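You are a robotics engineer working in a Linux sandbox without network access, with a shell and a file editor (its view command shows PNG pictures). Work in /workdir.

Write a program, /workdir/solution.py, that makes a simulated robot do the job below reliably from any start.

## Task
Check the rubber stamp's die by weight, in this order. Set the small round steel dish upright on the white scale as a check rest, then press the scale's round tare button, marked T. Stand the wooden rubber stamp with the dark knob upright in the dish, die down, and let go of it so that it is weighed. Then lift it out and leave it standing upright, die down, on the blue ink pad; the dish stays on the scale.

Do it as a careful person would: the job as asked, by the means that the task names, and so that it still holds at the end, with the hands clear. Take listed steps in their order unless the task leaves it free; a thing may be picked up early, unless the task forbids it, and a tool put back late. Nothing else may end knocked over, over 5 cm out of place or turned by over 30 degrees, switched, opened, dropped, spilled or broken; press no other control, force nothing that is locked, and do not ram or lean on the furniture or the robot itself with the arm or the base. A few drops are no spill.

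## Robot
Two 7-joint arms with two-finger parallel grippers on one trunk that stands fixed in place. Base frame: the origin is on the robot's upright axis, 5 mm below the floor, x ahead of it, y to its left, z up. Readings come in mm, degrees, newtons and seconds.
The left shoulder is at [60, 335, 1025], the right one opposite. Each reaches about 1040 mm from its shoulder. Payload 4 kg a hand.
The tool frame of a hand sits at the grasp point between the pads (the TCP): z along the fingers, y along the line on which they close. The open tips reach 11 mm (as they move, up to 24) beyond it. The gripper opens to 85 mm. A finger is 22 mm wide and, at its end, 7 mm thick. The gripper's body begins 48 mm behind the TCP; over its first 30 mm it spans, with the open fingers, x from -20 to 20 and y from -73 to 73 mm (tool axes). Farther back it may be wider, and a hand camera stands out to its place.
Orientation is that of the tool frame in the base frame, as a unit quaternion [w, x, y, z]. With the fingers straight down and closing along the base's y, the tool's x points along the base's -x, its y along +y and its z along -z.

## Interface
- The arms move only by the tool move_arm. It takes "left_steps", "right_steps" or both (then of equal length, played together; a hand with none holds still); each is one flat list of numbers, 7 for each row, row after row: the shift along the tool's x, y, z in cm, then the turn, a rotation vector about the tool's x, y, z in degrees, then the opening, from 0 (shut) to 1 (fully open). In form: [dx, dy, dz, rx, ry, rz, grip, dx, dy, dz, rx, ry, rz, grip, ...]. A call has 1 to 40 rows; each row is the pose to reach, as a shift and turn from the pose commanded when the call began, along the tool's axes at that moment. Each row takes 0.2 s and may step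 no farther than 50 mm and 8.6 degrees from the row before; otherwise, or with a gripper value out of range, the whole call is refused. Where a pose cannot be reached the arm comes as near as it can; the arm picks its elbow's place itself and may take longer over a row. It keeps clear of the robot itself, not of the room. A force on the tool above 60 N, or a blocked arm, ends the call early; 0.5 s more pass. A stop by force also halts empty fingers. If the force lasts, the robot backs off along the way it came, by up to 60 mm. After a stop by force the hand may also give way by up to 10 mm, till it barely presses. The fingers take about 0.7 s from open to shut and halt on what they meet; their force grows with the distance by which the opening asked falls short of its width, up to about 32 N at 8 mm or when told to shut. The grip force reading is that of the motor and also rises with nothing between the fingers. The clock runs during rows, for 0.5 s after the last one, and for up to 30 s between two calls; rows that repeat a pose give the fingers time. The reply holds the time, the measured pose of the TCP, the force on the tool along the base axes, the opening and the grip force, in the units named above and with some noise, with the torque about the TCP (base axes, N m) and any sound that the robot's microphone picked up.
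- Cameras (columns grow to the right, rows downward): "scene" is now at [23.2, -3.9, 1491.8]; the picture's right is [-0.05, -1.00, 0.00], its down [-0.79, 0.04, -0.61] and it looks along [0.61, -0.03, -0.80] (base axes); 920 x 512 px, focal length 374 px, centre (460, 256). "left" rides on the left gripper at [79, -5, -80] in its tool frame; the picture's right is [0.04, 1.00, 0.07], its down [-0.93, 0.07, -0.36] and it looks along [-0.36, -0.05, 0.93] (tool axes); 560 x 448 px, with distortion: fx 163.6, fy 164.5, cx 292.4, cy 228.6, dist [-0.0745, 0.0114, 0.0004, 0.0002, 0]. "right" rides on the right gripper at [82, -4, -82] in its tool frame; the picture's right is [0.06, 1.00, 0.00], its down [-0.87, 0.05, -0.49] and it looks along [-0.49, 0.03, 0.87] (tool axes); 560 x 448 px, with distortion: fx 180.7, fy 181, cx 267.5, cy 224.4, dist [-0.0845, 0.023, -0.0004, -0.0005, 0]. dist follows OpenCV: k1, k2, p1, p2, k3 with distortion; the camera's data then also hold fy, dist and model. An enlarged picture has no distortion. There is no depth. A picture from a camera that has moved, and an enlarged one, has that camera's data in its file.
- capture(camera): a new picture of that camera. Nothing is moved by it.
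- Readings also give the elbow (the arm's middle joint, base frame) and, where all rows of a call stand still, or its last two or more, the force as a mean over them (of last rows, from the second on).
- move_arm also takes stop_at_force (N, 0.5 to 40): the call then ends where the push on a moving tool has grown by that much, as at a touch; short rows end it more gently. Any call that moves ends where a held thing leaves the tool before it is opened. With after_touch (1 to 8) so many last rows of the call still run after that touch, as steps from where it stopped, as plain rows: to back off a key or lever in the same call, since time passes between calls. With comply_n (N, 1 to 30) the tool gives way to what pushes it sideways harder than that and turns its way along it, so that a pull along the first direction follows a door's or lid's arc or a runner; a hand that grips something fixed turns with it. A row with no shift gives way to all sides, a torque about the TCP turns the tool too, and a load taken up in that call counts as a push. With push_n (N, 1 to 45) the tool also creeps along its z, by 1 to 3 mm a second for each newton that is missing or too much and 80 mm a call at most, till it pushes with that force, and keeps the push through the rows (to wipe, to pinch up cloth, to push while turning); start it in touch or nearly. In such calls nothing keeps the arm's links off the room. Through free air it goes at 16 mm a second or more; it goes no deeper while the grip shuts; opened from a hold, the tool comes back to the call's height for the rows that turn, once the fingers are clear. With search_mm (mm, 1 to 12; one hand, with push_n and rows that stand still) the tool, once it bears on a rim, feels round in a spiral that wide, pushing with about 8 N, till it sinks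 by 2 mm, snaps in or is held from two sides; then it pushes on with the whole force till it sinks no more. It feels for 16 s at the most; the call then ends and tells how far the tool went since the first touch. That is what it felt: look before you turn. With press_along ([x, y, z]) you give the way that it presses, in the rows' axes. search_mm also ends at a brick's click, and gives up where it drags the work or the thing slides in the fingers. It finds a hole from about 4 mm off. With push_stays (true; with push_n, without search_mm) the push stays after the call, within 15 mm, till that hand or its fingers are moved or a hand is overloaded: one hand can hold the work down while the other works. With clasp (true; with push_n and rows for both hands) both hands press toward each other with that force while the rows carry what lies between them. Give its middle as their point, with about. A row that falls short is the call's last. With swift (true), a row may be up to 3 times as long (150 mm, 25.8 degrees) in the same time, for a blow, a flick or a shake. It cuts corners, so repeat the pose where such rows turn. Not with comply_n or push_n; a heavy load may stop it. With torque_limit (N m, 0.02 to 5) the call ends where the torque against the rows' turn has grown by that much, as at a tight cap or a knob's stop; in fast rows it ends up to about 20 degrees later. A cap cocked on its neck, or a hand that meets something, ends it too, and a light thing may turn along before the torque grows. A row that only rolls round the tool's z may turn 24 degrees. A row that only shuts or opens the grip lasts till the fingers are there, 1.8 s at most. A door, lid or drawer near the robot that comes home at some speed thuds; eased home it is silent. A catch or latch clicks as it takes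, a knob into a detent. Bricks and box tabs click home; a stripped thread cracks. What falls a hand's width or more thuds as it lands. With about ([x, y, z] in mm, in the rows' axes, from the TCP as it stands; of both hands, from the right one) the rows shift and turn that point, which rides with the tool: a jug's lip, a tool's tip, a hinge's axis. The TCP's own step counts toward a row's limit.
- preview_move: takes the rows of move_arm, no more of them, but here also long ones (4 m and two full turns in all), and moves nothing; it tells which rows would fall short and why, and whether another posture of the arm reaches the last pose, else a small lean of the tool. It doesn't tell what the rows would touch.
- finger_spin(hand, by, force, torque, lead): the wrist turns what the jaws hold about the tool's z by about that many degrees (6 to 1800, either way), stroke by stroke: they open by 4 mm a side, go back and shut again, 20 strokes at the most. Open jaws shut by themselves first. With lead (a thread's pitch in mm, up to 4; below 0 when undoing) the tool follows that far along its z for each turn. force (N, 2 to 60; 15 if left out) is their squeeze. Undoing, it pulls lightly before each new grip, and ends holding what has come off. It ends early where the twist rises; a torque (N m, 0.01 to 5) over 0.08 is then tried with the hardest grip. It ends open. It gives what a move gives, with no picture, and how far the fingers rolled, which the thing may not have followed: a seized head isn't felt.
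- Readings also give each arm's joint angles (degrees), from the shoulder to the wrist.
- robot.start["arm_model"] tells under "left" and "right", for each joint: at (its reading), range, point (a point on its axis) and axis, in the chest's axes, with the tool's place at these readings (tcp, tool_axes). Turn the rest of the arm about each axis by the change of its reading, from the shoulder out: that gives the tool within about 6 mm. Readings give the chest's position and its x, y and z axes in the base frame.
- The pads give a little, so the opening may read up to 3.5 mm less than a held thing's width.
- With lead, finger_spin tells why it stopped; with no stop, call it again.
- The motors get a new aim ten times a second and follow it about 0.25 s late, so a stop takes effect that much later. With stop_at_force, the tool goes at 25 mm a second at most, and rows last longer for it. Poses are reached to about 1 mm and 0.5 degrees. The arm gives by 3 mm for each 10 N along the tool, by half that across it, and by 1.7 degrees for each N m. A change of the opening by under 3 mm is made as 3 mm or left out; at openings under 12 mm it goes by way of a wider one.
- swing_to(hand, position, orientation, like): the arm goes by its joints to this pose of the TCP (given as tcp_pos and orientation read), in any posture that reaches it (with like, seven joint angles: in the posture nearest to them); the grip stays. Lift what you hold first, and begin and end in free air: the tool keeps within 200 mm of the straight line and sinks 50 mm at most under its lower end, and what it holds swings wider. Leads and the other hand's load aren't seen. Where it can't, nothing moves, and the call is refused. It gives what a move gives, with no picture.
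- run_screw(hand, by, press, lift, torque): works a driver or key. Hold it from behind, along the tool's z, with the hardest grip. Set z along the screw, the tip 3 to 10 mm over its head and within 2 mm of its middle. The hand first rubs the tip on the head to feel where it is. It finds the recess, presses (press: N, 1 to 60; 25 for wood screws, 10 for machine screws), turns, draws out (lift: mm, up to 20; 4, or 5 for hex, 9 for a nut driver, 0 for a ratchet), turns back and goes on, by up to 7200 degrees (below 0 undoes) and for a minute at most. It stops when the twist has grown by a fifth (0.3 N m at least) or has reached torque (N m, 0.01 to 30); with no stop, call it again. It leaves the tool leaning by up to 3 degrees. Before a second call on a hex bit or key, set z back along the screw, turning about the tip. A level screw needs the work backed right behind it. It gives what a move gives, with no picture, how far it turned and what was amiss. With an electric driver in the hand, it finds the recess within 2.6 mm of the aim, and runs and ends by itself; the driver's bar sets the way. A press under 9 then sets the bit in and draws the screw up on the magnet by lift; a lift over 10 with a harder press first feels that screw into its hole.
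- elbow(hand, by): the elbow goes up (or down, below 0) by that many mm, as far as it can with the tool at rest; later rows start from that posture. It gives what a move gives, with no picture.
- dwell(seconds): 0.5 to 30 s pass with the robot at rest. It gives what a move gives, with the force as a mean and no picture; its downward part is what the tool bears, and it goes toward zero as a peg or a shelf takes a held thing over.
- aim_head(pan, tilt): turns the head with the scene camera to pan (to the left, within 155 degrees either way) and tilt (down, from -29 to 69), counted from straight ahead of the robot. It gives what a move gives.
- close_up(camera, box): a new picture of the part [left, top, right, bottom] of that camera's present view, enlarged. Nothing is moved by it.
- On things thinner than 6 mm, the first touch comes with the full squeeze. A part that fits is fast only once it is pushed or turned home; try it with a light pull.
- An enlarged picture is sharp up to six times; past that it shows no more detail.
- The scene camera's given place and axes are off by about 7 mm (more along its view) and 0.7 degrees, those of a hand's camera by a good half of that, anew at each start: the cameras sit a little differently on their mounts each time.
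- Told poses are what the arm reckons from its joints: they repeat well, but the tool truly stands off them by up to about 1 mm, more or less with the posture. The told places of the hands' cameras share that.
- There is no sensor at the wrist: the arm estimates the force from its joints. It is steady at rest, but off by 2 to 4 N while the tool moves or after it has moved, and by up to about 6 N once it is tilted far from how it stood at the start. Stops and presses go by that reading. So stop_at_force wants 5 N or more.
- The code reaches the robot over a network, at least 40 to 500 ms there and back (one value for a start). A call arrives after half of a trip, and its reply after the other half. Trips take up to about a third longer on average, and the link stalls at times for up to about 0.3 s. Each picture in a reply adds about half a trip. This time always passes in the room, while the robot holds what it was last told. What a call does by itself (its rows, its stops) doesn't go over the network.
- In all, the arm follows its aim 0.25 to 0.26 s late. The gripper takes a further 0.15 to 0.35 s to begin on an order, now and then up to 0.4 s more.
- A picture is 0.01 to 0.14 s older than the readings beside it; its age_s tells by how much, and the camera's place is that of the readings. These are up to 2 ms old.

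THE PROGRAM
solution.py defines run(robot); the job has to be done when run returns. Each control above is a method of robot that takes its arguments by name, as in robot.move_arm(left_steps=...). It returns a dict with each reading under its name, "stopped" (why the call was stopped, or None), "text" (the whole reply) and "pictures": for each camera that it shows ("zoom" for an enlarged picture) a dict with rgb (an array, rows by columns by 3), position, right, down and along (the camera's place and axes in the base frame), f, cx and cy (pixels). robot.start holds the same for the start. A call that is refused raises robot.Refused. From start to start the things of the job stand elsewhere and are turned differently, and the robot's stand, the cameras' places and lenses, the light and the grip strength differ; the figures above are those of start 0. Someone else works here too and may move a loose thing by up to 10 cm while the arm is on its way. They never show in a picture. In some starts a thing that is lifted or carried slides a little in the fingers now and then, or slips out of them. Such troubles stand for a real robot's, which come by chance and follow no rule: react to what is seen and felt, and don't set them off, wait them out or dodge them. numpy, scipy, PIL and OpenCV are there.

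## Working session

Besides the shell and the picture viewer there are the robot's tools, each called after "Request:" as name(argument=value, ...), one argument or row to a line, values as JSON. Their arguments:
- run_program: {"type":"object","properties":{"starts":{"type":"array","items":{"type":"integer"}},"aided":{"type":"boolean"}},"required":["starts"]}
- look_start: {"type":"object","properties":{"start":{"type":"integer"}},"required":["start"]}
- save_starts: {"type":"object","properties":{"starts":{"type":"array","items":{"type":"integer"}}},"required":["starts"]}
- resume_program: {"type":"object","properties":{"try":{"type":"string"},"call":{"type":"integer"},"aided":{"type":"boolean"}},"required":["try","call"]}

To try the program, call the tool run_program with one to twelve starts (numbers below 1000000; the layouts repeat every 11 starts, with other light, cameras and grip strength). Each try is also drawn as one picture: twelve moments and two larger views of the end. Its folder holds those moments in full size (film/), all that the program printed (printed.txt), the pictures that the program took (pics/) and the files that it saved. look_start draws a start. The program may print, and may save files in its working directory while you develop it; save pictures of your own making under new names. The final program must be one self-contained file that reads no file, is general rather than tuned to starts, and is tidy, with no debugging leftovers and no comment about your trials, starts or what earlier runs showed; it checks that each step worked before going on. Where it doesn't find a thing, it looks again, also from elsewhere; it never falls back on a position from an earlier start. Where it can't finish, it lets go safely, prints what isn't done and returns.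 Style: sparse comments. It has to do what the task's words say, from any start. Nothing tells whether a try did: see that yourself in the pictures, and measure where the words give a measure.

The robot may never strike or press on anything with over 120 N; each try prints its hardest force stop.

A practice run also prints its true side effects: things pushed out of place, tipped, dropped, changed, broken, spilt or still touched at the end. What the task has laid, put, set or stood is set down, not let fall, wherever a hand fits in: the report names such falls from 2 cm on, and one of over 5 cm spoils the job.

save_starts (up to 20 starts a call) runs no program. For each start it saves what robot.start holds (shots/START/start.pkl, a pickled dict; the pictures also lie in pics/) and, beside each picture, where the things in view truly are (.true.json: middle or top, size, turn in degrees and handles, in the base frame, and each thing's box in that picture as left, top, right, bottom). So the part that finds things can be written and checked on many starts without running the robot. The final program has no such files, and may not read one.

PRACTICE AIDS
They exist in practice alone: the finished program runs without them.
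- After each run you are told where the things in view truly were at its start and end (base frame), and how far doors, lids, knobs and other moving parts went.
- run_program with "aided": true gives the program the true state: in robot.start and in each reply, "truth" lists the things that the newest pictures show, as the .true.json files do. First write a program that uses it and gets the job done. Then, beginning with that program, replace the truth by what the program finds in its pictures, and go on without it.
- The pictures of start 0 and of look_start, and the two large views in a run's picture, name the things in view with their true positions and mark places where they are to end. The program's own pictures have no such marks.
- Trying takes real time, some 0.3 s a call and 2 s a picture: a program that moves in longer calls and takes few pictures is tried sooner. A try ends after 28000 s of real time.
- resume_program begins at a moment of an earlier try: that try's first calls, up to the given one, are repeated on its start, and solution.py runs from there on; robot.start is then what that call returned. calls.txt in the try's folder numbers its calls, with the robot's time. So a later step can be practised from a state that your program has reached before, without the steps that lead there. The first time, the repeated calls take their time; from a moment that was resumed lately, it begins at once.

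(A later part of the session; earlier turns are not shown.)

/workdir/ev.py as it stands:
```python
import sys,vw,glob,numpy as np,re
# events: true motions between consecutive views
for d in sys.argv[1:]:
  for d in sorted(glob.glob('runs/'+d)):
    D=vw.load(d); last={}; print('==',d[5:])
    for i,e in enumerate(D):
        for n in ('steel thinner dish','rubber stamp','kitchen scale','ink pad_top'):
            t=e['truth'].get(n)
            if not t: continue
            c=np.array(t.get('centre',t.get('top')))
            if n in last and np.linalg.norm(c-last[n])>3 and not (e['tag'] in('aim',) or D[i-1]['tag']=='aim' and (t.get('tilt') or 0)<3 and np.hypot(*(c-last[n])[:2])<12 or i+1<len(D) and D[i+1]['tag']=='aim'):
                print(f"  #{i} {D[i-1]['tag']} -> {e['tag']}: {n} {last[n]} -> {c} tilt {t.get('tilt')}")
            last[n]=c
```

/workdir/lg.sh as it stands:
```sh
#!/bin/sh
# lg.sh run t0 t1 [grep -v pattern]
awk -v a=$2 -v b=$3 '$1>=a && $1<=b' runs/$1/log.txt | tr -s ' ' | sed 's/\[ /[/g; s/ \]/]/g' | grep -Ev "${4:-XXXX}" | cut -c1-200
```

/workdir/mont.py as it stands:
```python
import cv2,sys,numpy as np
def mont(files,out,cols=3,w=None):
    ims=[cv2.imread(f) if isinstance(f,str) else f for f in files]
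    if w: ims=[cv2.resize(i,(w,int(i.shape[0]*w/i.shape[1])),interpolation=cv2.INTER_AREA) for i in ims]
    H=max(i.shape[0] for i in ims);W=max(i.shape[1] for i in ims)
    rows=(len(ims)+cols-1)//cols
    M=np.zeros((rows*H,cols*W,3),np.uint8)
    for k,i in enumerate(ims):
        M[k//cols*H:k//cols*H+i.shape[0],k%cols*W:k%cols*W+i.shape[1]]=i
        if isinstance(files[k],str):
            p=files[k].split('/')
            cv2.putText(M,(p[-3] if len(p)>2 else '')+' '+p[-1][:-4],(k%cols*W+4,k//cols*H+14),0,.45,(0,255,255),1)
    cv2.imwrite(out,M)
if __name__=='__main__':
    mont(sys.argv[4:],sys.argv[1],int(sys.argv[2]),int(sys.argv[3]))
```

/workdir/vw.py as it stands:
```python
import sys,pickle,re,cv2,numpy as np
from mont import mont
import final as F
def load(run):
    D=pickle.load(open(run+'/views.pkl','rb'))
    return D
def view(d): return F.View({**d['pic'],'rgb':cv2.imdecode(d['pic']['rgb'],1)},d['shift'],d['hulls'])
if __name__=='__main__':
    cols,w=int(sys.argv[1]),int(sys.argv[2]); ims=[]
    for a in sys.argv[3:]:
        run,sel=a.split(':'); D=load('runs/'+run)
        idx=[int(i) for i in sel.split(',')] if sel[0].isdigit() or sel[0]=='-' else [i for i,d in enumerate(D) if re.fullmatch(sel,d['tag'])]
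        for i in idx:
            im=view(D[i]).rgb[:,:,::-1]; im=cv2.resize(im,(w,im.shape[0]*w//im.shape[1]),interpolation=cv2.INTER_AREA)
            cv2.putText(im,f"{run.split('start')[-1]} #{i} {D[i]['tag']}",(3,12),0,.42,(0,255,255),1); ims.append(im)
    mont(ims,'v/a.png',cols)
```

```bash
cd /workdir && python ev.py 013_start76 013_start81; cat > lgs.sh <<'EOF'
#!/bin/sh
# short log: lgs.sh run t0 t1 [exclude]
./lg.sh $1 $2 $3 "${4:-find|  fit| fit }" | sed -E 's/ J \[[^]]*\]//; s/; the commanded pose is now the//; s/ row ([0-9]+) \((left|right) hand\)/ r\1/; s/array//g; s/ \| y[^ ]+ (t[^ ]+) err/ |\1/' | cut -c1-150
EOF
chmod +x lgs.sh; t=$(grep "TEST" runs/013_start76/log.txt | awk '{print $1}'); ./lgs.sh 013_start76 $t 340 | grep -v "^ *[0-9.]* inspect" | awk '/stand_up/{f=1} f' | head -60
```

```text
== 013_start76
  #58 confirm stamp -> inspect scale: rubber stamp [727. 234. 795.] -> [667. 171. 771.] tilt 91
  #107 confirm stamp -> confirm ink pad: rubber stamp [685. -20. 817.] -> [611. 464. 795.] tilt 0
  #107 confirm stamp -> confirm ink pad: ink pad_top [614. 465. 770.] -> [621. 587. 770.] tilt None
  #108 confirm ink pad -> inspect ink pad: rubber stamp [611. 464. 795.] -> [672. 124. 795.] tilt 0
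== 013_start81
  #58 confirm stamp -> inspect scale: rubber stamp [641. 209. 796.] -> [693.  19. 813.] tilt 43
 234.0 stand_up dish
 234.0 PLAN 8.29 ('left', ([713.4, 157.7, 785.4]), ([-100.8, -20. , 0.]), ([44.5, 71.3, 0.]))
 234.0 PLAN inf None
 234.0 PLAN inf None
 234.0 PLAN inf None
 234.0 PLAN inf None
 234.0 PLAN inf None
 234.0 PLAN 8.31 ('left', ([727.6, 232. , 785.4]), ([79.2, -20. , -0.]), ([44.5, 71.3, 0.]))
 234.0 PLAN 8.98 ('left', ([705.1, 239. , 778.]), ([-70.8, 60. , -0.]), ([-105.5, -31.3, -0.]))
 234.0 PLAN 9.89 ('left', ([685.1, 225.4, 778.]), ([-40.8, 60. , -0.]), ([-105.5, -31.3, 0.]))
 234.0 PLAN 9.63 ('left', ([674.6, 203.6, 778.]), ([-10.8, 60. , -0.]), ([-105.5, -31.3, -0.]))
 234.0 PLAN 9.94 ('left', ([676.4, 179.5, 778.]), ([19.2, 60. , -0.]), ([-105.5, -31.3, 0.]))
 234.0 PLAN 8.8 ('left', ([690. , 159.5, 778.]), ([49.2, 60. , 0.]), ([-105.5, -31.3, 0.]))
 234.0 PLAN 8.23 ('left', ([673.8, 204.2, 783.4]), ([79.2, -30. , 0.]), ([44.5, 61.3, 0.]))
 234.0 pick stamp
 250.3 mo l 37 [674.1 204. 906.] [79 -30 0] o 85.1 E [402 365 1267] 
 251.6 mo l 1 [674.1 203.9 906.] [79 -30 0] o 56.3 E [402 365 1267] 
 256.2 mo l 16 9 [673.6 205.2 828.3] [80 -30 0] o 56.3 E [421 368 1238] 
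 256.2 confirm stamp
 260.4 mo l 10 9 [673.7 202.5 783.6] [79 -30 0] o 56.3 E [434 368 1213] 
 262.0 mo l 1 [673.7 202.5 783.5] [79 -30 0] o 27.5 E [434 368 1213] 
 262.0 carry
 263.5 mo l 4 [673.3 201.9 813.8] [79 -30 0] o 27.5 E [425 366 1230] 
 270.8 mo l 33 [710. 184.1 856.5] [44 61 1] o 27.5 E [265 4 1194] 
 270.8 aim
 270.8 set_down
 273.0 mo l 1 [710.8 184. 856.9] [45 61 1] o 27.5 E [268 5 1192] 
 274.4 mo l 4 7 [710.8 184.2 842.3] [45 61 1] o 27.5 E [271 1 1181] 
 279.6 mo l 35 5 [711.4 183.6 826.3] [45 61 0] o 27.5 E [272 -4 1169] r22: TOUCH; the 
 281.4 mo l 19 6 [710.6 183.7 826.3] [45 61 0] o 27.5 E [271 -5 1169] r6: TOUCH; the c 
 282.6 mo l 1 [710.7 183.7 826.3] [45 61 0] o 56.3 E [271 -5 1169] 
 284.3 mo l 4 [711.2 183.9 905.3] [45 61 0] o 56.3 E [257 17 1226] 
 289.5 mo l 23 [666.4 88.8 904.4] [-15 30 0] o 56.3 E [311 274 1358] 
 291.0 mo l 1 [666.4 88.5 904.5] [-15 30 0] o 85.1 E [311 275 1358] 
 295.3 mo l 3 [664.5 173. 905.1] [-15 20 0] o 85.1 E [328 346 1349] 
 295.3 TRI [83, 85] stamp [720.5 192.5 795.4] y135 t1 s0.982 q0.90 |t0 [0.5 -0.5 0.4]
 302.8 mo l 4 [626.7 85.5 905.5] [-30 20 0] o 85.1 E [329 322 1348] 
 306.1 mo l 4 [628.6 -9.7 906.2] [-30 30 0] o 85.1 E [318 258 1350] 
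 306.1 TRI [87, 89] dish [684.2 -20.5 793.4] y-0 t1 s1.009 q0.82 |t0 [0.2 -0.5 -0.6]
 306.1 PLAN 0.39 ('left', ([719.3, 193.9, 824.7]), ([-30., 20., 0.]), ([-19.2, 20. , 0.]))
 306.1 pick stamp
 311.3 mo l 8 [719.2 193.7 903.8] [-30 20 0] o 85.1 E [369 390 1305] 
 312.8 mo l 1 [719.1 193.6 903.6] [-30 20 0] o 56.3 E [369 389 1304] 
 314.9 mo l 7 9 [719. 193.3 870.2] [-30 20 0] o 56.3 E [379 388 1293] 
 314.9 confirm stamp
 318.6 mo l 10 9 [719.2 194.1 824.2] [-30 20 0] o 56.3 E [394 388 1274] 
 320.0 mo l 1 [719.3 194.2 824.6] [-30 20 0] o 27.5 E [394 388 1274] 
 320.0 carry
 322.2 mo l 4 [719.2 194.5 851.7] [-30 20 0] o 27.5 E [385 389 1285] 
 327.1 mo l 20 [682. -20.9 894.6] [-19 20 0] o 27.5 E [371 221 1287] 
 327.1 confirm dish
 327.1 aim
 327.1 set_down
 329.7 mo l 1 [683.7 -19.2 894.6] [-20 20 0] o 27.5 E [372 223 1286] 
 333.1 mo l 10 7 [683.8 -19.1 859.5] [-20 20 0] o 27.5 E [380 218 1275] 
 337.4 mo l 36 5 [684.3 -19.6 846.7] [-20 20 0] o 27.5 E [382 216 1270] r18: TOUCH; the 
 339.5 mo l 23 6 [683.7 -19.3 846.8] [-20 20 0] o 27.5 E [382 216 1271] r7: TOUCH; the c 
```

```bash
cd /workdir && ./lgs.sh 013_start76 385 440 | head -34; python vw.py 3 480 013_start76:107,108,109; ls runs/013_start76/film
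```

```text
 385.8 mo l 1 [682. -19.9 905.1] [-30 20 0] o 56.0 E [375 240 1289] 
 387.0 mo l 2 9 [683.7 -19.3 895.7] [-30 20 0] o 56.0 E [378 240 1286] 
 387.0 confirm stamp
 390.8 mo l 10 9 [684.6 -19.8 850.7] [-30 20 0] o 56.0 E [390 239 1270] 
 392.3 mo l 1 [684.1 -19.4 851.2] [-30 20 0] o 27.5 E [390 239 1270] 
 392.3 carry
 394.9 mo l 6 [685.4 -18.9 893.7] [-30 20 0] o 27.5 E [379 244 1285] 
 403.6 mo l 40 [615.8 440.8 855.3] [-1 20 0] o 19.3 E [277 473 1356] 
 404.6 mo l 2 [613. 464. 855.3] [1 21 0] o 19.3 E [272 481 1355] 
 404.6 confirm ink pad
 404.6 PRINT Setback: the ink pad is no longer where it was
 404.6 carry
 412.1 mo l 40 [666.6 87.6 874.2] [-23 19 0] o 0.0 E [359 302 1319] r34: the held thing left the tool 
 412.1 PRINT Setback: the stamp slipped out of the fingers
 412.1 inspect ink pad
 413.2 mo l 2 [665.9 87.6 905.8] [-23 19 0] o 0.0 E [348 306 1331] 
 415.9 mo l 10 [551. 359.8 905.8] [0 20 0] o 0.0 E [216 408 1408] 
 417.8 mo l 1 [550.9 359.7 905.3] [0 20 0] o 85.1 E [217 407 1407] 
 420.8 mo l 8 [557.8 562.1 905.2] [31 20 0] o 85.1 E [228 449 1392] 
 420.8 TRI [109, 111] ink pad [621. 586.3 767.] y173 t0 s0.990 q0.84 |tNone [-0. -0.7 -3.]
 420.8 inspect stamp
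 426.3 mo l 20 [609.4 -19.2 901.2] [-30 30 0] o 85.1 E [307 246 1355] 
 431.1 mo l 5 [615.8 102.2 906.5] [-30 21 0] o 85.1 E [319 336 1357] 
 431.1 TRI [113, 115] stamp [672. 124.6 793.2] y156 t1 s1.001 q0.88 |t0 [-0. 0.6 -1.8]
 431.1 stand_up ink pad
 431.1 PLAN 0.28 ('left', ([670.6, 124.9, 822.9]), ([0., 20., 0.]), ([16.7, 20. , 0.]))
 431.1 pick stamp
 438.9 mo l 8 [671.3 124.6 904.3] [0 20 0] o 85.1 E [334 278 1340] 
00_0s.png
01_23s.png
02_45s.png
03_77s.png
04_103s.png
05_132s.png
06_165s.png
07_206s.png
08_250s.png
09_340s.png
10_426s.png
11_501s.png
```

View /workdir/v/a.png

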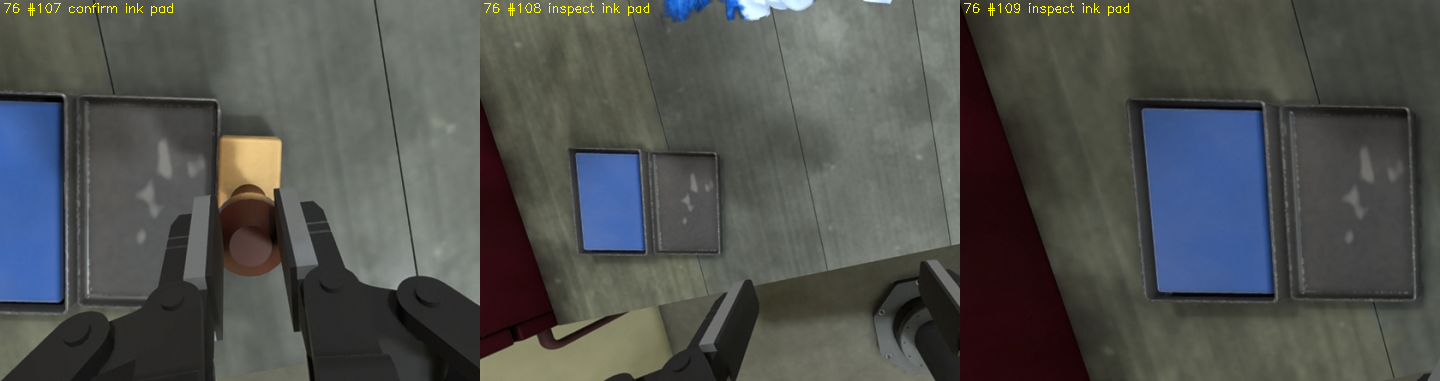

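```bash
cd /workdir && t=$(grep "TEST" runs/013_start81/log.txt | awk '{print $1-8}'); ./lgs.sh 013_start81 $t 330 | grep -Ev "inspect|o 8[45]" | sed 's/ E \[[^]]*\]//' | awk '!/PLAN/{if(p)print p; p=""; print} /PLAN/{p=$0}' | head -40; grep -n click runs/013_start81/log.txt | cut -c1-90; python vw.py 5 320 013_start81:67,69,70,71,shows_zero 2>/dev/null || python vw.py 5 320 "013_start81:confirm stamp|aim"
```

```text
 188.8 mo l 10 9 [639.3 210. 822.] [-16 20 0] o 56.4 
 190.7 mo l 1 [639.4 210.1 822.8] [-16 20 0] o 27.6 
 190.7 carry
 192.3 mo l 4 [639.5 210.1 853.7] [-16 20 0] o 27.6 
 196.2 mo l 15 [682.7 55.4 877.8] [-24 20 0] o 27.6 
 196.2 TEST let go (2, 'end', 80, 125) 89.99894788143068
 198.4 mo l 4 [682.6 55.7 879.2] [-24 20 0] o 51.2 ['heard: click']
 200.2 mo l 1 [682.1 55.4 917.5] [-24 20 0] o 51.2 
 203.7 mo l 6 [682. 55.6 918.6] [-24 20 0] o 0.0 
 203.7 PRINT Setback: the stamp slipped out of the fingers
 205.3 mo l 3 [611.2 78.7 906.2] [-30 20 0] o 0.0 
 210.1 TRI [59, 61] scale [710.5 -27.2 766.] y159 t0 s0.999 q0.87 |t0 [1.5 -1.2 0.]
 218.8 TRI [63, 65] dish [707.2 -35.6 796.2] y-0 t1 s1.005 q0.70 |t0 [1.2 -0.6 1.2]
 227.4 TRI [67, 69] dish [707.2 -35.6 795.8] y0 t1 s1.007 q0.70 |t0 [1.2 -0.6 0.8]
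 236.7 TRI [71, 73] stamp [693.9 18.9 812.1] y18 t44 s0.982 q0.82 |t43 [0.9 -0.1 -0.9]
 236.7 stand_up dish
 236.7 PLAN 3.28 ('left', ([698.8, 4.6, 840.6]), ([-71.1, 10. , 0.]), ([46.8, 53.7, 0.]))
 236.7 pick stamp
 251.3 mo l 1 [699.2 4.7 906.7] [-71 10 0] o 56.4 
 253.1 mo l 5 9 [698.8 4.3 884.8] [-71 10 0] o 56.4 
 253.1 confirm stamp
 256.9 mo l 9 9 [698.7 3.4 841.1] [-71 10 0] o 56.4 
 258.7 mo l 1 [698.3 3.8 841.3] [-72 10 0] o 27.6 
 258.7 carry
 260.9 mo l 6 [698. 3.8 885.7] [-72 10 0] o 27.6 
 269.7 mo l 40 [649.5 156.9 859.9] [40 52 0] o 27.6 
 271.0 mo l 2 [647.1 166. 855.9] [47 53 0] o 27.6 
 271.0 aim
 271.0 set_down
 274.5 mo l 7 [647.7 165.2 855.6] [36 54 12] o 27.6 
 276.1 mo l 4 7 [647.9 164.7 840.9] [36 54 13] o 27.6 
 280.0 mo l 35 5 [647.4 164.7 831.6] [36 54 13] o 27.6 r15: TOUCH; the 
 281.9 mo l 25 6 [647.4 164.7 831.6] [36 54 13] o 27.6 r5: TOUCH; the c 
 283.6 mo l 1 [647.4 164.7 831.6] [36 54 13] o 56.0 
 285.2 mo l 4 [647.2 163.8 906.6] [36 54 13] o 56.0 
 291.8 mo l 29 [595.6 70. 906.6] [-30 20 0] o 56.0 
 298.1 TRI [77, 79] stamp [650.3 174.1 794.3] y137 t1 s0.994 q0.86 |t0 [1.3 0.1 -1.7]
 310.1 TRI [81, 83] dish [707. -35.6 797.] y0 t1 s1.001 q0.80 |t0 [1. -0.6 2.]
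 310.1 PLAN 0.6 ('left', ([648.9, 175.5, 823.8]), ([-30., 20., 0.]), ([-4.9, 20. , -0.]))
 310.1 pick stamp
84: 118.5     mo r 22 10 [690.3  73.5 803.2] [30 20  0] o 0.0 J [ 25  61 -20  57  26  45 -
155: 198.4     mo l 4  [682.6  55.7 879.2] [-24  20   0] o 51.2 J [ 14  47 -19  73  21  43
```

```bash
cd /workdir && t=$(grep "TEST" runs/013_start79/log.txt | awk '{print $1}'); ./lgs.sh 013_start79 $t 480 | grep -Ev "inspect|o 8[45]" | sed 's/ E \[[^]]*\]//' | awk '!/PLAN/{if(p)print p; p=""; print} /PLAN/{p=$0}' | head -70
```

```text
 177.8 mo l 26 [696.7 -26.1 881.] [-23 20 0] o 27.5 
 177.8 TEST let go (2, 'end', 20, 50) 23.272691864901702
 179.5 mo l 4 [696.6 -26.1 881.2] [-23 20 0] o 50.8 
 180.3 mo l 1 [696.7 -25.6 920.3] [-23 20 0] o 50.8 
 182.7 mo l 6 [696.6 -25.7 921.8] [-23 20 0] o 0.0 
 182.7 PRINT Setback: the stamp slipped out of the fingers
 184.4 mo l 5 [592.9 56. 892.1] [-30 20 0] o 0.0 
 188.0 TRI [59, 61] scale [692. -48.9 751.1] y-90 t0 s0.994 q0.87 |t0 [0. 0.1 1.1]
 193.5 TRI [63, 65] dish [697.2 -49.7 780.] y0 t1 s1.008 q0.72 |t0 [1.2 0.3 -0.]
 199.7 TRI [67, 69] dish NONE | true [696.0, -50.0, 780.0] y136.0 t0
 207.9 TRI [69, 72] dish NONE | true [696.0, -50.0, 780.0] y136.0 t0
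 212.9 TRI [72, 74] dish [697.4 -49.6 779.2] y0 t1 s1.010 q0.67 |t0 [1.4 0.4 -0.8]
 221.0 TRI [76, 78] stamp [676.1 -69.7 805.1] y-115 t71 s0.993 q0.84 |t71 [1.1 -0.7 1.1]
 221.0 stand_up dish
 221.0 PLAN 7.4 ('right', ([664.8, -93.1, 817.3]), ([64.4, 30. , -0.]), ([64.4, 30. , -0.]))
 221.0 pick stamp
 236.9 mo r 1 [664.4 -93.1 892.] [64 30 0] o 56.5 
 238.7 mo r 6 9 [664.9 -92.9 862.2] [64 30 0] o 56.5 
 238.7 confirm stamp
 242.2 mo r 9 9 [664.5 -93.1 817.] [65 30 0] o 56.5 
 243.6 mo r 1 [665. -93.6 819.4] [65 30 0] o 28.3 
 243.6 carry
 245.5 mo r 7 [665.4 -93.1 867.9] [64 30 0] o 28.3 
 251.5 mo r 26 [663.4 196.1 825.3] [65 30 0] o 28.3 
 251.5 aim
 251.5 set_down
 253.9 mo r 2 [663.7 193.1 826.] [58 30 0] o 28.3 
 255.3 mo r 4 7 [662.6 193. 810.1] [58 30 0] o 28.3 
 259.6 mo r 34 5 [662.7 192.7 797.2] [58 30 1] o 28.3 r19: TOUCH; the 
 262.3 mo r 21 6 [663.9 192.8 792.] [58 30 1] o 28.3 r10: TOUCH; the 
 266.1 mo r 16 8 [661.9 192.7 779.1] [58 30 0] o 27.5 
 266.1 PRINT Setback: nothing bears the stamp
 266.1 carry
 267.8 mo r 6 [661.8 192.9 824.5] [58 30 0] o 27.5 
 273.6 mo r 26 [665. -94.3 867.] [65 30 0] o 27.5 
 277.4 mo r 15 7 [665.9 -92.9 818.8] [65 30 -1] o 27.5 r15: TOUCH; the 
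 279.3 mo r 40 5 [665.5 -94.1 817.1] [65 30 -1] o 27.5 r7: TOUCH; the 
 281.1 mo r 40 6 [666. -94.7 816.6] [64 30 0] o 27.5 r6: TOUCH; the 
 282.3 mo r 1 [665.1 -94.6 816.6] [64 30 0] o 56.1 
 283.7 mo r 4 [664.8 -94.5 891.9] [64 30 0] o 56.1 
 286.7 mo r 12 [591.9 56.3 892.2] [30 20 0] o 56.1 
 289.8 TRI [82, 84] scale [693.5 -48.3 752.6] y-90 t0 s0.993 q0.83 |t0 [1.5 0.7 2.6]
 295.1 TRI [86, 88] dish [696.5 -40.1 782.] y-0 t1 s1.003 q0.75 |t0 [1.5 -0.1 2.]
 302.4 TRI [90, 92] dish [696.7 -40. 781.7] y-0 t1 s1.006 q0.75 |t0 [1.7 -0. 1.7]
 310.6 TRI [94, 96] stamp [682.8 -66. 807.5] y-119 t71 s0.987 q0.82 |t72 [0.8 0. 3.5]
 310.6 stand_up dish
 310.6 PLAN 6.84 ('right', ([668.7, -87.6, 819.8]), ([56.8, 30. , -0.]), ([56.8, 30. , 0.]))
 310.6 pick stamp
 323.3 mo r 1 [668.4 -87.6 894.1] [57 30 0] o 56.1 
 325.0 mo r 6 9 [668.8 -88.1 864.8] [57 30 0] o 56.1 
 325.0 confirm stamp
 328.5 mo r 9 9 [668.1 -88. 819.4] [57 30 0] o 56.1 
 330.1 mo r 1 [668.3 -88.4 819.7] [57 30 0] o 27.5 
 330.1 carry
 332.0 mo r 7 [668.2 -88.9 869.9] [57 30 0] o 27.5 
 337.8 mo r 26 [662.7 200.2 831.8] [57 31 0] o 27.5 
 337.8 aim
 337.8 set_down
 341.9 mo r 12 [661.6 197.3 826.4] [65 60 -7] o 27.5 
 343.5 mo r 5 7 [663. 197. 809.3] [66 60 -8] o 27.5 
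 346.2 mo r 34 5 [663.3 197.4 803.8] [66 61 -8] o 27.5 r11: TOUCH; the 
 348.4 mo r 29 6 [662.7 196.9 802.8] [66 61 -9] o 27.5 r8: TOUCH; the 
 349.7 mo r 1 [662.8 196.9 802.9] [66 61 -9] o 55.6 
 351.3 mo r 5 [662.6 196.8 893.6] [66 60 -9] o 55.6 
 355.2 sw r 0 [269.8 -300.3 929.9] [10 10 0] o 55.6 
 363.7 TRI [100, 102] stamp [679.5 219.3 784.7] y-127 t78 s0.979 q0.78 |t77 [0.5 -0.7 0.7]
 385.2 survey 0
 402.7 TRI [114, 116] dish [681.4 224.7 759.9] y-0 t1 s1.007 q0.67 |t0 [0.4 0.7 -2.1]
 402.7 PLAN 8.39 ('left', ([663.1, 197.9, 806.4]), ([-127.4, -10. , 0.]), ([-75.1, 68.4, 0.]))
 402.7 pick stamp
```

```bash
cd /workdir && python vw.py 4 380 013_start79:78,79,80,98; python ev.py 013_start78 013_start82 013_start83 013_start74 013_start77| cut -c1-130; for s in 78 82 83 74; do echo == $s; ./lgs.sh 013_start$s 150 900 'find|mo |sw ' | grep -E "PLAN|PRINT|pick stamp|TRI.*stamp" | awk '!/PLAN/{if(p)print p; p=""; if(!/pick/)print} /PLAN/{p=$0}' | grep -E "PLAN ([2-9]|1[0-9])|PRINT| t[1-9][0-9]" ; done
```

```text
== 013_start78
  #74 confirm stamp -> inspect ink pad: rubber stamp [ 630. -187.  818.] -> [744. -19. 780.] tilt 108
  #84 aim -> inspect stamp: rubber stamp [681. -44. 806.] -> [680. -44. 780.] tilt 108
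  #94 aim -> inspect ink pad: rubber stamp [700. -28. 832.] -> [681. -44. 780.] tilt 108
  #104 aim -> inspect ink pad: rubber stamp [701. -30. 831.] -> [682. -44. 780.] tilt 108
  #113 confirm stamp -> inspect ink pad: rubber stamp [682. -44. 780.] -> [709. -40. 796.] tilt 0
== 013_start82
  #20 confirm dish -> inspect scale: steel thinner dish [ 720. -408.  768.] -> [ 733. -357.  768.] tilt 0
  #67 confirm stamp -> inspect scale: rubber stamp [631. 233. 786.] -> [716. 131. 771.] tilt 108
  #91 aim -> inspect stamp: rubber stamp [647. 199. 804.] -> [646. 200. 771.] tilt 108
  #102 aim -> inspect stamp: rubber stamp [646. 200. 803.] -> [647. 201. 771.] tilt 108
== 013_start83
  #84 confirm stamp -> inspect ink pad: rubber stamp [781.  18. 808.] -> [703. 120. 771.] tilt 114
== 013_start74
  #58 confirm stamp -> inspect scale: rubber stamp [733. 264. 798.] -> [701. 175. 782.] tilt 108
== 013_start77
  #57 confirm stamp -> inspect scale: rubber stamp [574. 107. 794.] -> [ 656. -146.  813.] tilt 51
== 78
 267.3 PRINT Setback: the stamp slipped out of the fingers
 291.1 TRI [79, 81] stamp [745.2 -17.6 780.1] y-130 t107 s0.996 q0.85 |t108 [1.2 1.4 0.1]
 291.1 PLAN 15.91 ('right', ([758.6, -2.8, 783.]), ([47.9, 20. , 0.]), ([77.9, 20. , 0.]))
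 338.8 TRI [85, 87] stamp [681.1 -43. 778.8] y-103 t108 s1.001 q0.83 |t108 [1.1 1. -1.2]
 354.2 PLAN 11.98 ('left', ([689.3, -10.7, 776.6]), ([-104.2, 60. , 0.]), ([75.3, -48. , -0.]))
 390.9 PRINT Setback: nothing bears the stamp
 430.7 TRI [99, 101] stamp [682.3 -43.2 779.3] y-101 t108 s0.998 q0.83 |t108 [1.3 0.8 -0.7]
 430.7 PLAN 11.93 ('left', ([690.3, -11. , 777.1]), ([-103.9, 60. , 0.]), ([75.9, -48. , 0.]))
 471.3 PRINT Setback: nothing bears the stamp
 510.4 TRI [109, 111] stamp [683.2 -43.5 778.8] y-102 t108 s1.000 q0.85 |t108 [1.2 0.5 -1.2]
 510.4 PLAN 12.02 ('left', ([691.4, -11.2, 776.7]), ([-104.3, 60. , 0.]), ([75.6, -47.8, -0.]))
 543.0 PRINT Setback: the stamp slipped out of the fingers
 625.6 PRINT Done.
== 82
 214.1 PRINT Setback: the stamp slipped out of the fingers
 256.5 TRI [86, 88] stamp [717. 131.5 767.8] y-58 t108 s1.005 q0.86 |t108 [1. 0.5 -3.2]
 256.5 PLAN 15.44 ('left', ([702. , 157.2, 775.9]), ([-59.7, 20. , 0.]), ([0.3, 20. , -0.]))
 305.0 TRI [93, 95] stamp [646.7 200.1 769.1] y3 t108 s1.005 q0.84 |t108 [0.7 0.1 -1.9]
 316.0 PLAN 15.05 ('left', ([619.8, 200. , 778.]), ([0.2, 10. , -0.]), ([0.2, 10. , -0.]))
 357.9 TRI [104, 106] stamp [647.1 200.5 769.2] y3 t108 s1.002 q0.83 |t108 [0.1 -0.5 -1.8]
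 369.4 PLAN 12.19 ('left', ([610.3, 199.9, 772.4]), ([1., 50., -0.]), ([-104.5, -58.1, 0.]))
 433.3 PRINT Setback: the stamp keeps toppling
 587.5 PRINT Done.
== 83
 355.9 PRINT Setback: the stamp slipped out of the fingers
 591.0 TRI [150, 152] stamp [705.8 121.1 766.7] y-96 t104 s1.009 q0.61 |t114 [2.8 1.1 -4.3]
 591.0 PLAN 14.6 ('left', ([680.1, 145.4, 773.4]), ([-43.4, 40. , 0.]), ([-108.2, -64.3, 0.]))
 756.1 PRINT Done.
== 74
 182.0 PRINT Setback: the stamp slipped out of the fingers
 217.1 TRI [74, 76] stamp [701.8 176. 783.8] y-95 t107 s0.993 q0.86 |t108 [0.8 1. 1.8]
 217.1 PLAN 14.23 ('left', ([706.1, 207.9, 783.6]), ([-97.5, 50. , 0.]), ([-104.3, -57. , 0.]))
 263.5 PRINT Setback: the left arm falls short
 434.1 PRINT Done.
```

View /workdir/v/a.png

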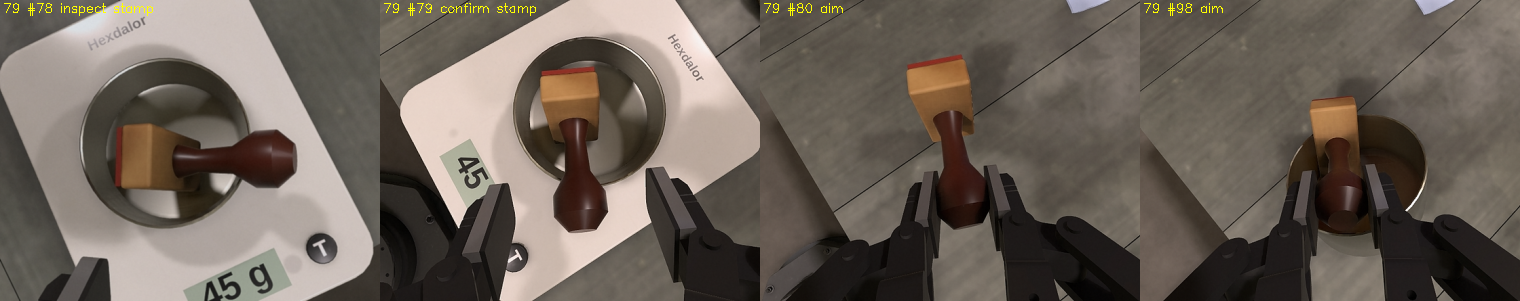

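```bash
cd /workdir && ./lg.sh 013_start78 368 392 'find' | sed -E 's/ E \[[^]]*\]//; s/; the commanded pose is now the//' | cut -c1-130; ./lg.sh 013_start74 240 264 'find' | sed -E 's/ E \[[^]]*\]//' | cut -c1-130 | tail -6;  ./lg.sh 013_start83 365 410 ' mo | sw | fit ' | cut -c1-110 | head -14; python vw.py 4 380 013_start83:89,91,93,95
```

```text
 368.2 mo l 17 9 [689.7 -11. 821.5] [-104 60 0] o 56.2 J [-7 92 -78 34 20 75 91] 
 368.2 confirm stamp
 368.2 fit #92 stamp [680.7 -45.3 778.8] y-103 t108 s1.001 q0.81 | y-104.0 t108 err [0.7 -1.3 -1.2]
 372.1 mo l 9 9 [688.7 -13.2 776.7] [-104 60 0] o 56.2 J [-5 96 -77 31 20 75 95] 
 373.6 mo l 1 [688.9 -12.7 778.5] [-105 60 1] o 27.8 J [-6 96 -77 31 20 75 95] 
 373.6 carry
 375.1 mo l 4 [688.9 -12.6 803.4] [-105 60 1] o 27.8 J [-6 94 -79 33 22 75 92] 
 383.8 mo l 40 [685.6 -27.8 859.2] [-9 3 0] o 27.8 J [28 70 -16 21 16 88 -24] 
 385.2 mo l 34 [683.4 -27.4 860.] [-4 0 0] o 27.8 J [30 78 -13 2 13 101 -26] 
 385.2 aim
 385.2 fit #93 stamp [700.8 -27.8 830.9] y175 t47 s1.001 q0.83 | y175.0 t48 err [0.8 0.2 -1.1]
 385.2 set_down
 388.1 mo l 32 [681.5 -26.2 859.4] [-3 -1 0] o 27.8 J [29 78 -12 2 12 101 -27] 
 389.3 mo l 32 7 [680. -25.6 859.2] [-1 -1 0] o 27.8 J [29 78 -12 2 10 101 -29] 
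 390.9 mo l 40 5 [676.7 -24.4 856.1] [2 -2 0] o 27.8 J [29 78 -10 2 9 101 -31] 
 390.9 PRINT Setback: nothing bears the stamp
 390.9 carry
 259.8 mo l 1 [721.5 211.3 829.8] [-107 -57 0] o 56.3 J [27 77 -17 39 70 94 58] 
 259.8 inspect stamp
 261.2 mo l 4 [721.2 211.4 908.] [-107 -57 0] o 56.3 J [27 70 -17 39 69 97 64] 
 263.5 mo l 40 [711.7 197.7 907.6] [-92 -44 1] o 56.3 J [28 81 -18 2 61 112 75] 
 263.5 PRINT Setback: the left arm falls short
 263.5 inspect scale
 365.5 find #86 z770 ink pad [668.2 352.2 770.4] y64 t0 s0.970 q0.76 | y65.0 tNone err [0.2 -1.8 10.4]
 365.5 TRI [85, 87] ink pad [669.1 355.2 753.5] y65 t0 s1.024 q0.78 | y65.0 tNone err [1.1 1.2 -6.5]
 365.5 inspect stamp
 370.9 find #88 z820 stamp NONE | true [703.0, 120.0, 771.0] y-138.0 t114
 374.9 find #89 z820 stamp NONE | true [703.0, 120.0, 771.0] y-138.0 t114
 374.9 survey 0
 382.4 find #91 z812 stamp NONE | true [703.0, 120.0, 771.0] y-138.0 t114
 382.4 find #92 z812 stamp [695.9 118.9 772.2] y-142 t113 s0.987 q0.83 | y-138.0 t114 err [-7.1 -1.1 1.2]
 382.4 find #93 z812 stamp [695.4 118.7 772.3] y-138 t114 s0.985 q0.80 | y-138.0 t114 err [-7.6 -1.3 1.3]
 393.7 find #94 z820 stamp NONE | true [703.0, 120.0, 771.0] y-138.0 t114
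 398.1 find #95 z820 stamp [703.8 115.3 791.2] y-136 t63 s0.897 q0.61 | y-138.0 t114 err [0.8 -4.7 20.2]
 403.8 find #97 z820 stamp NONE | true [703.0, 120.0, 771.0] y-138.0 t114
 407.6 find #98 z820 stamp [704.5 117.6 777.] y-91 t105 s0.993 q0.62 | y-138.0 t114 err [1.5 -2.4 6.]
```

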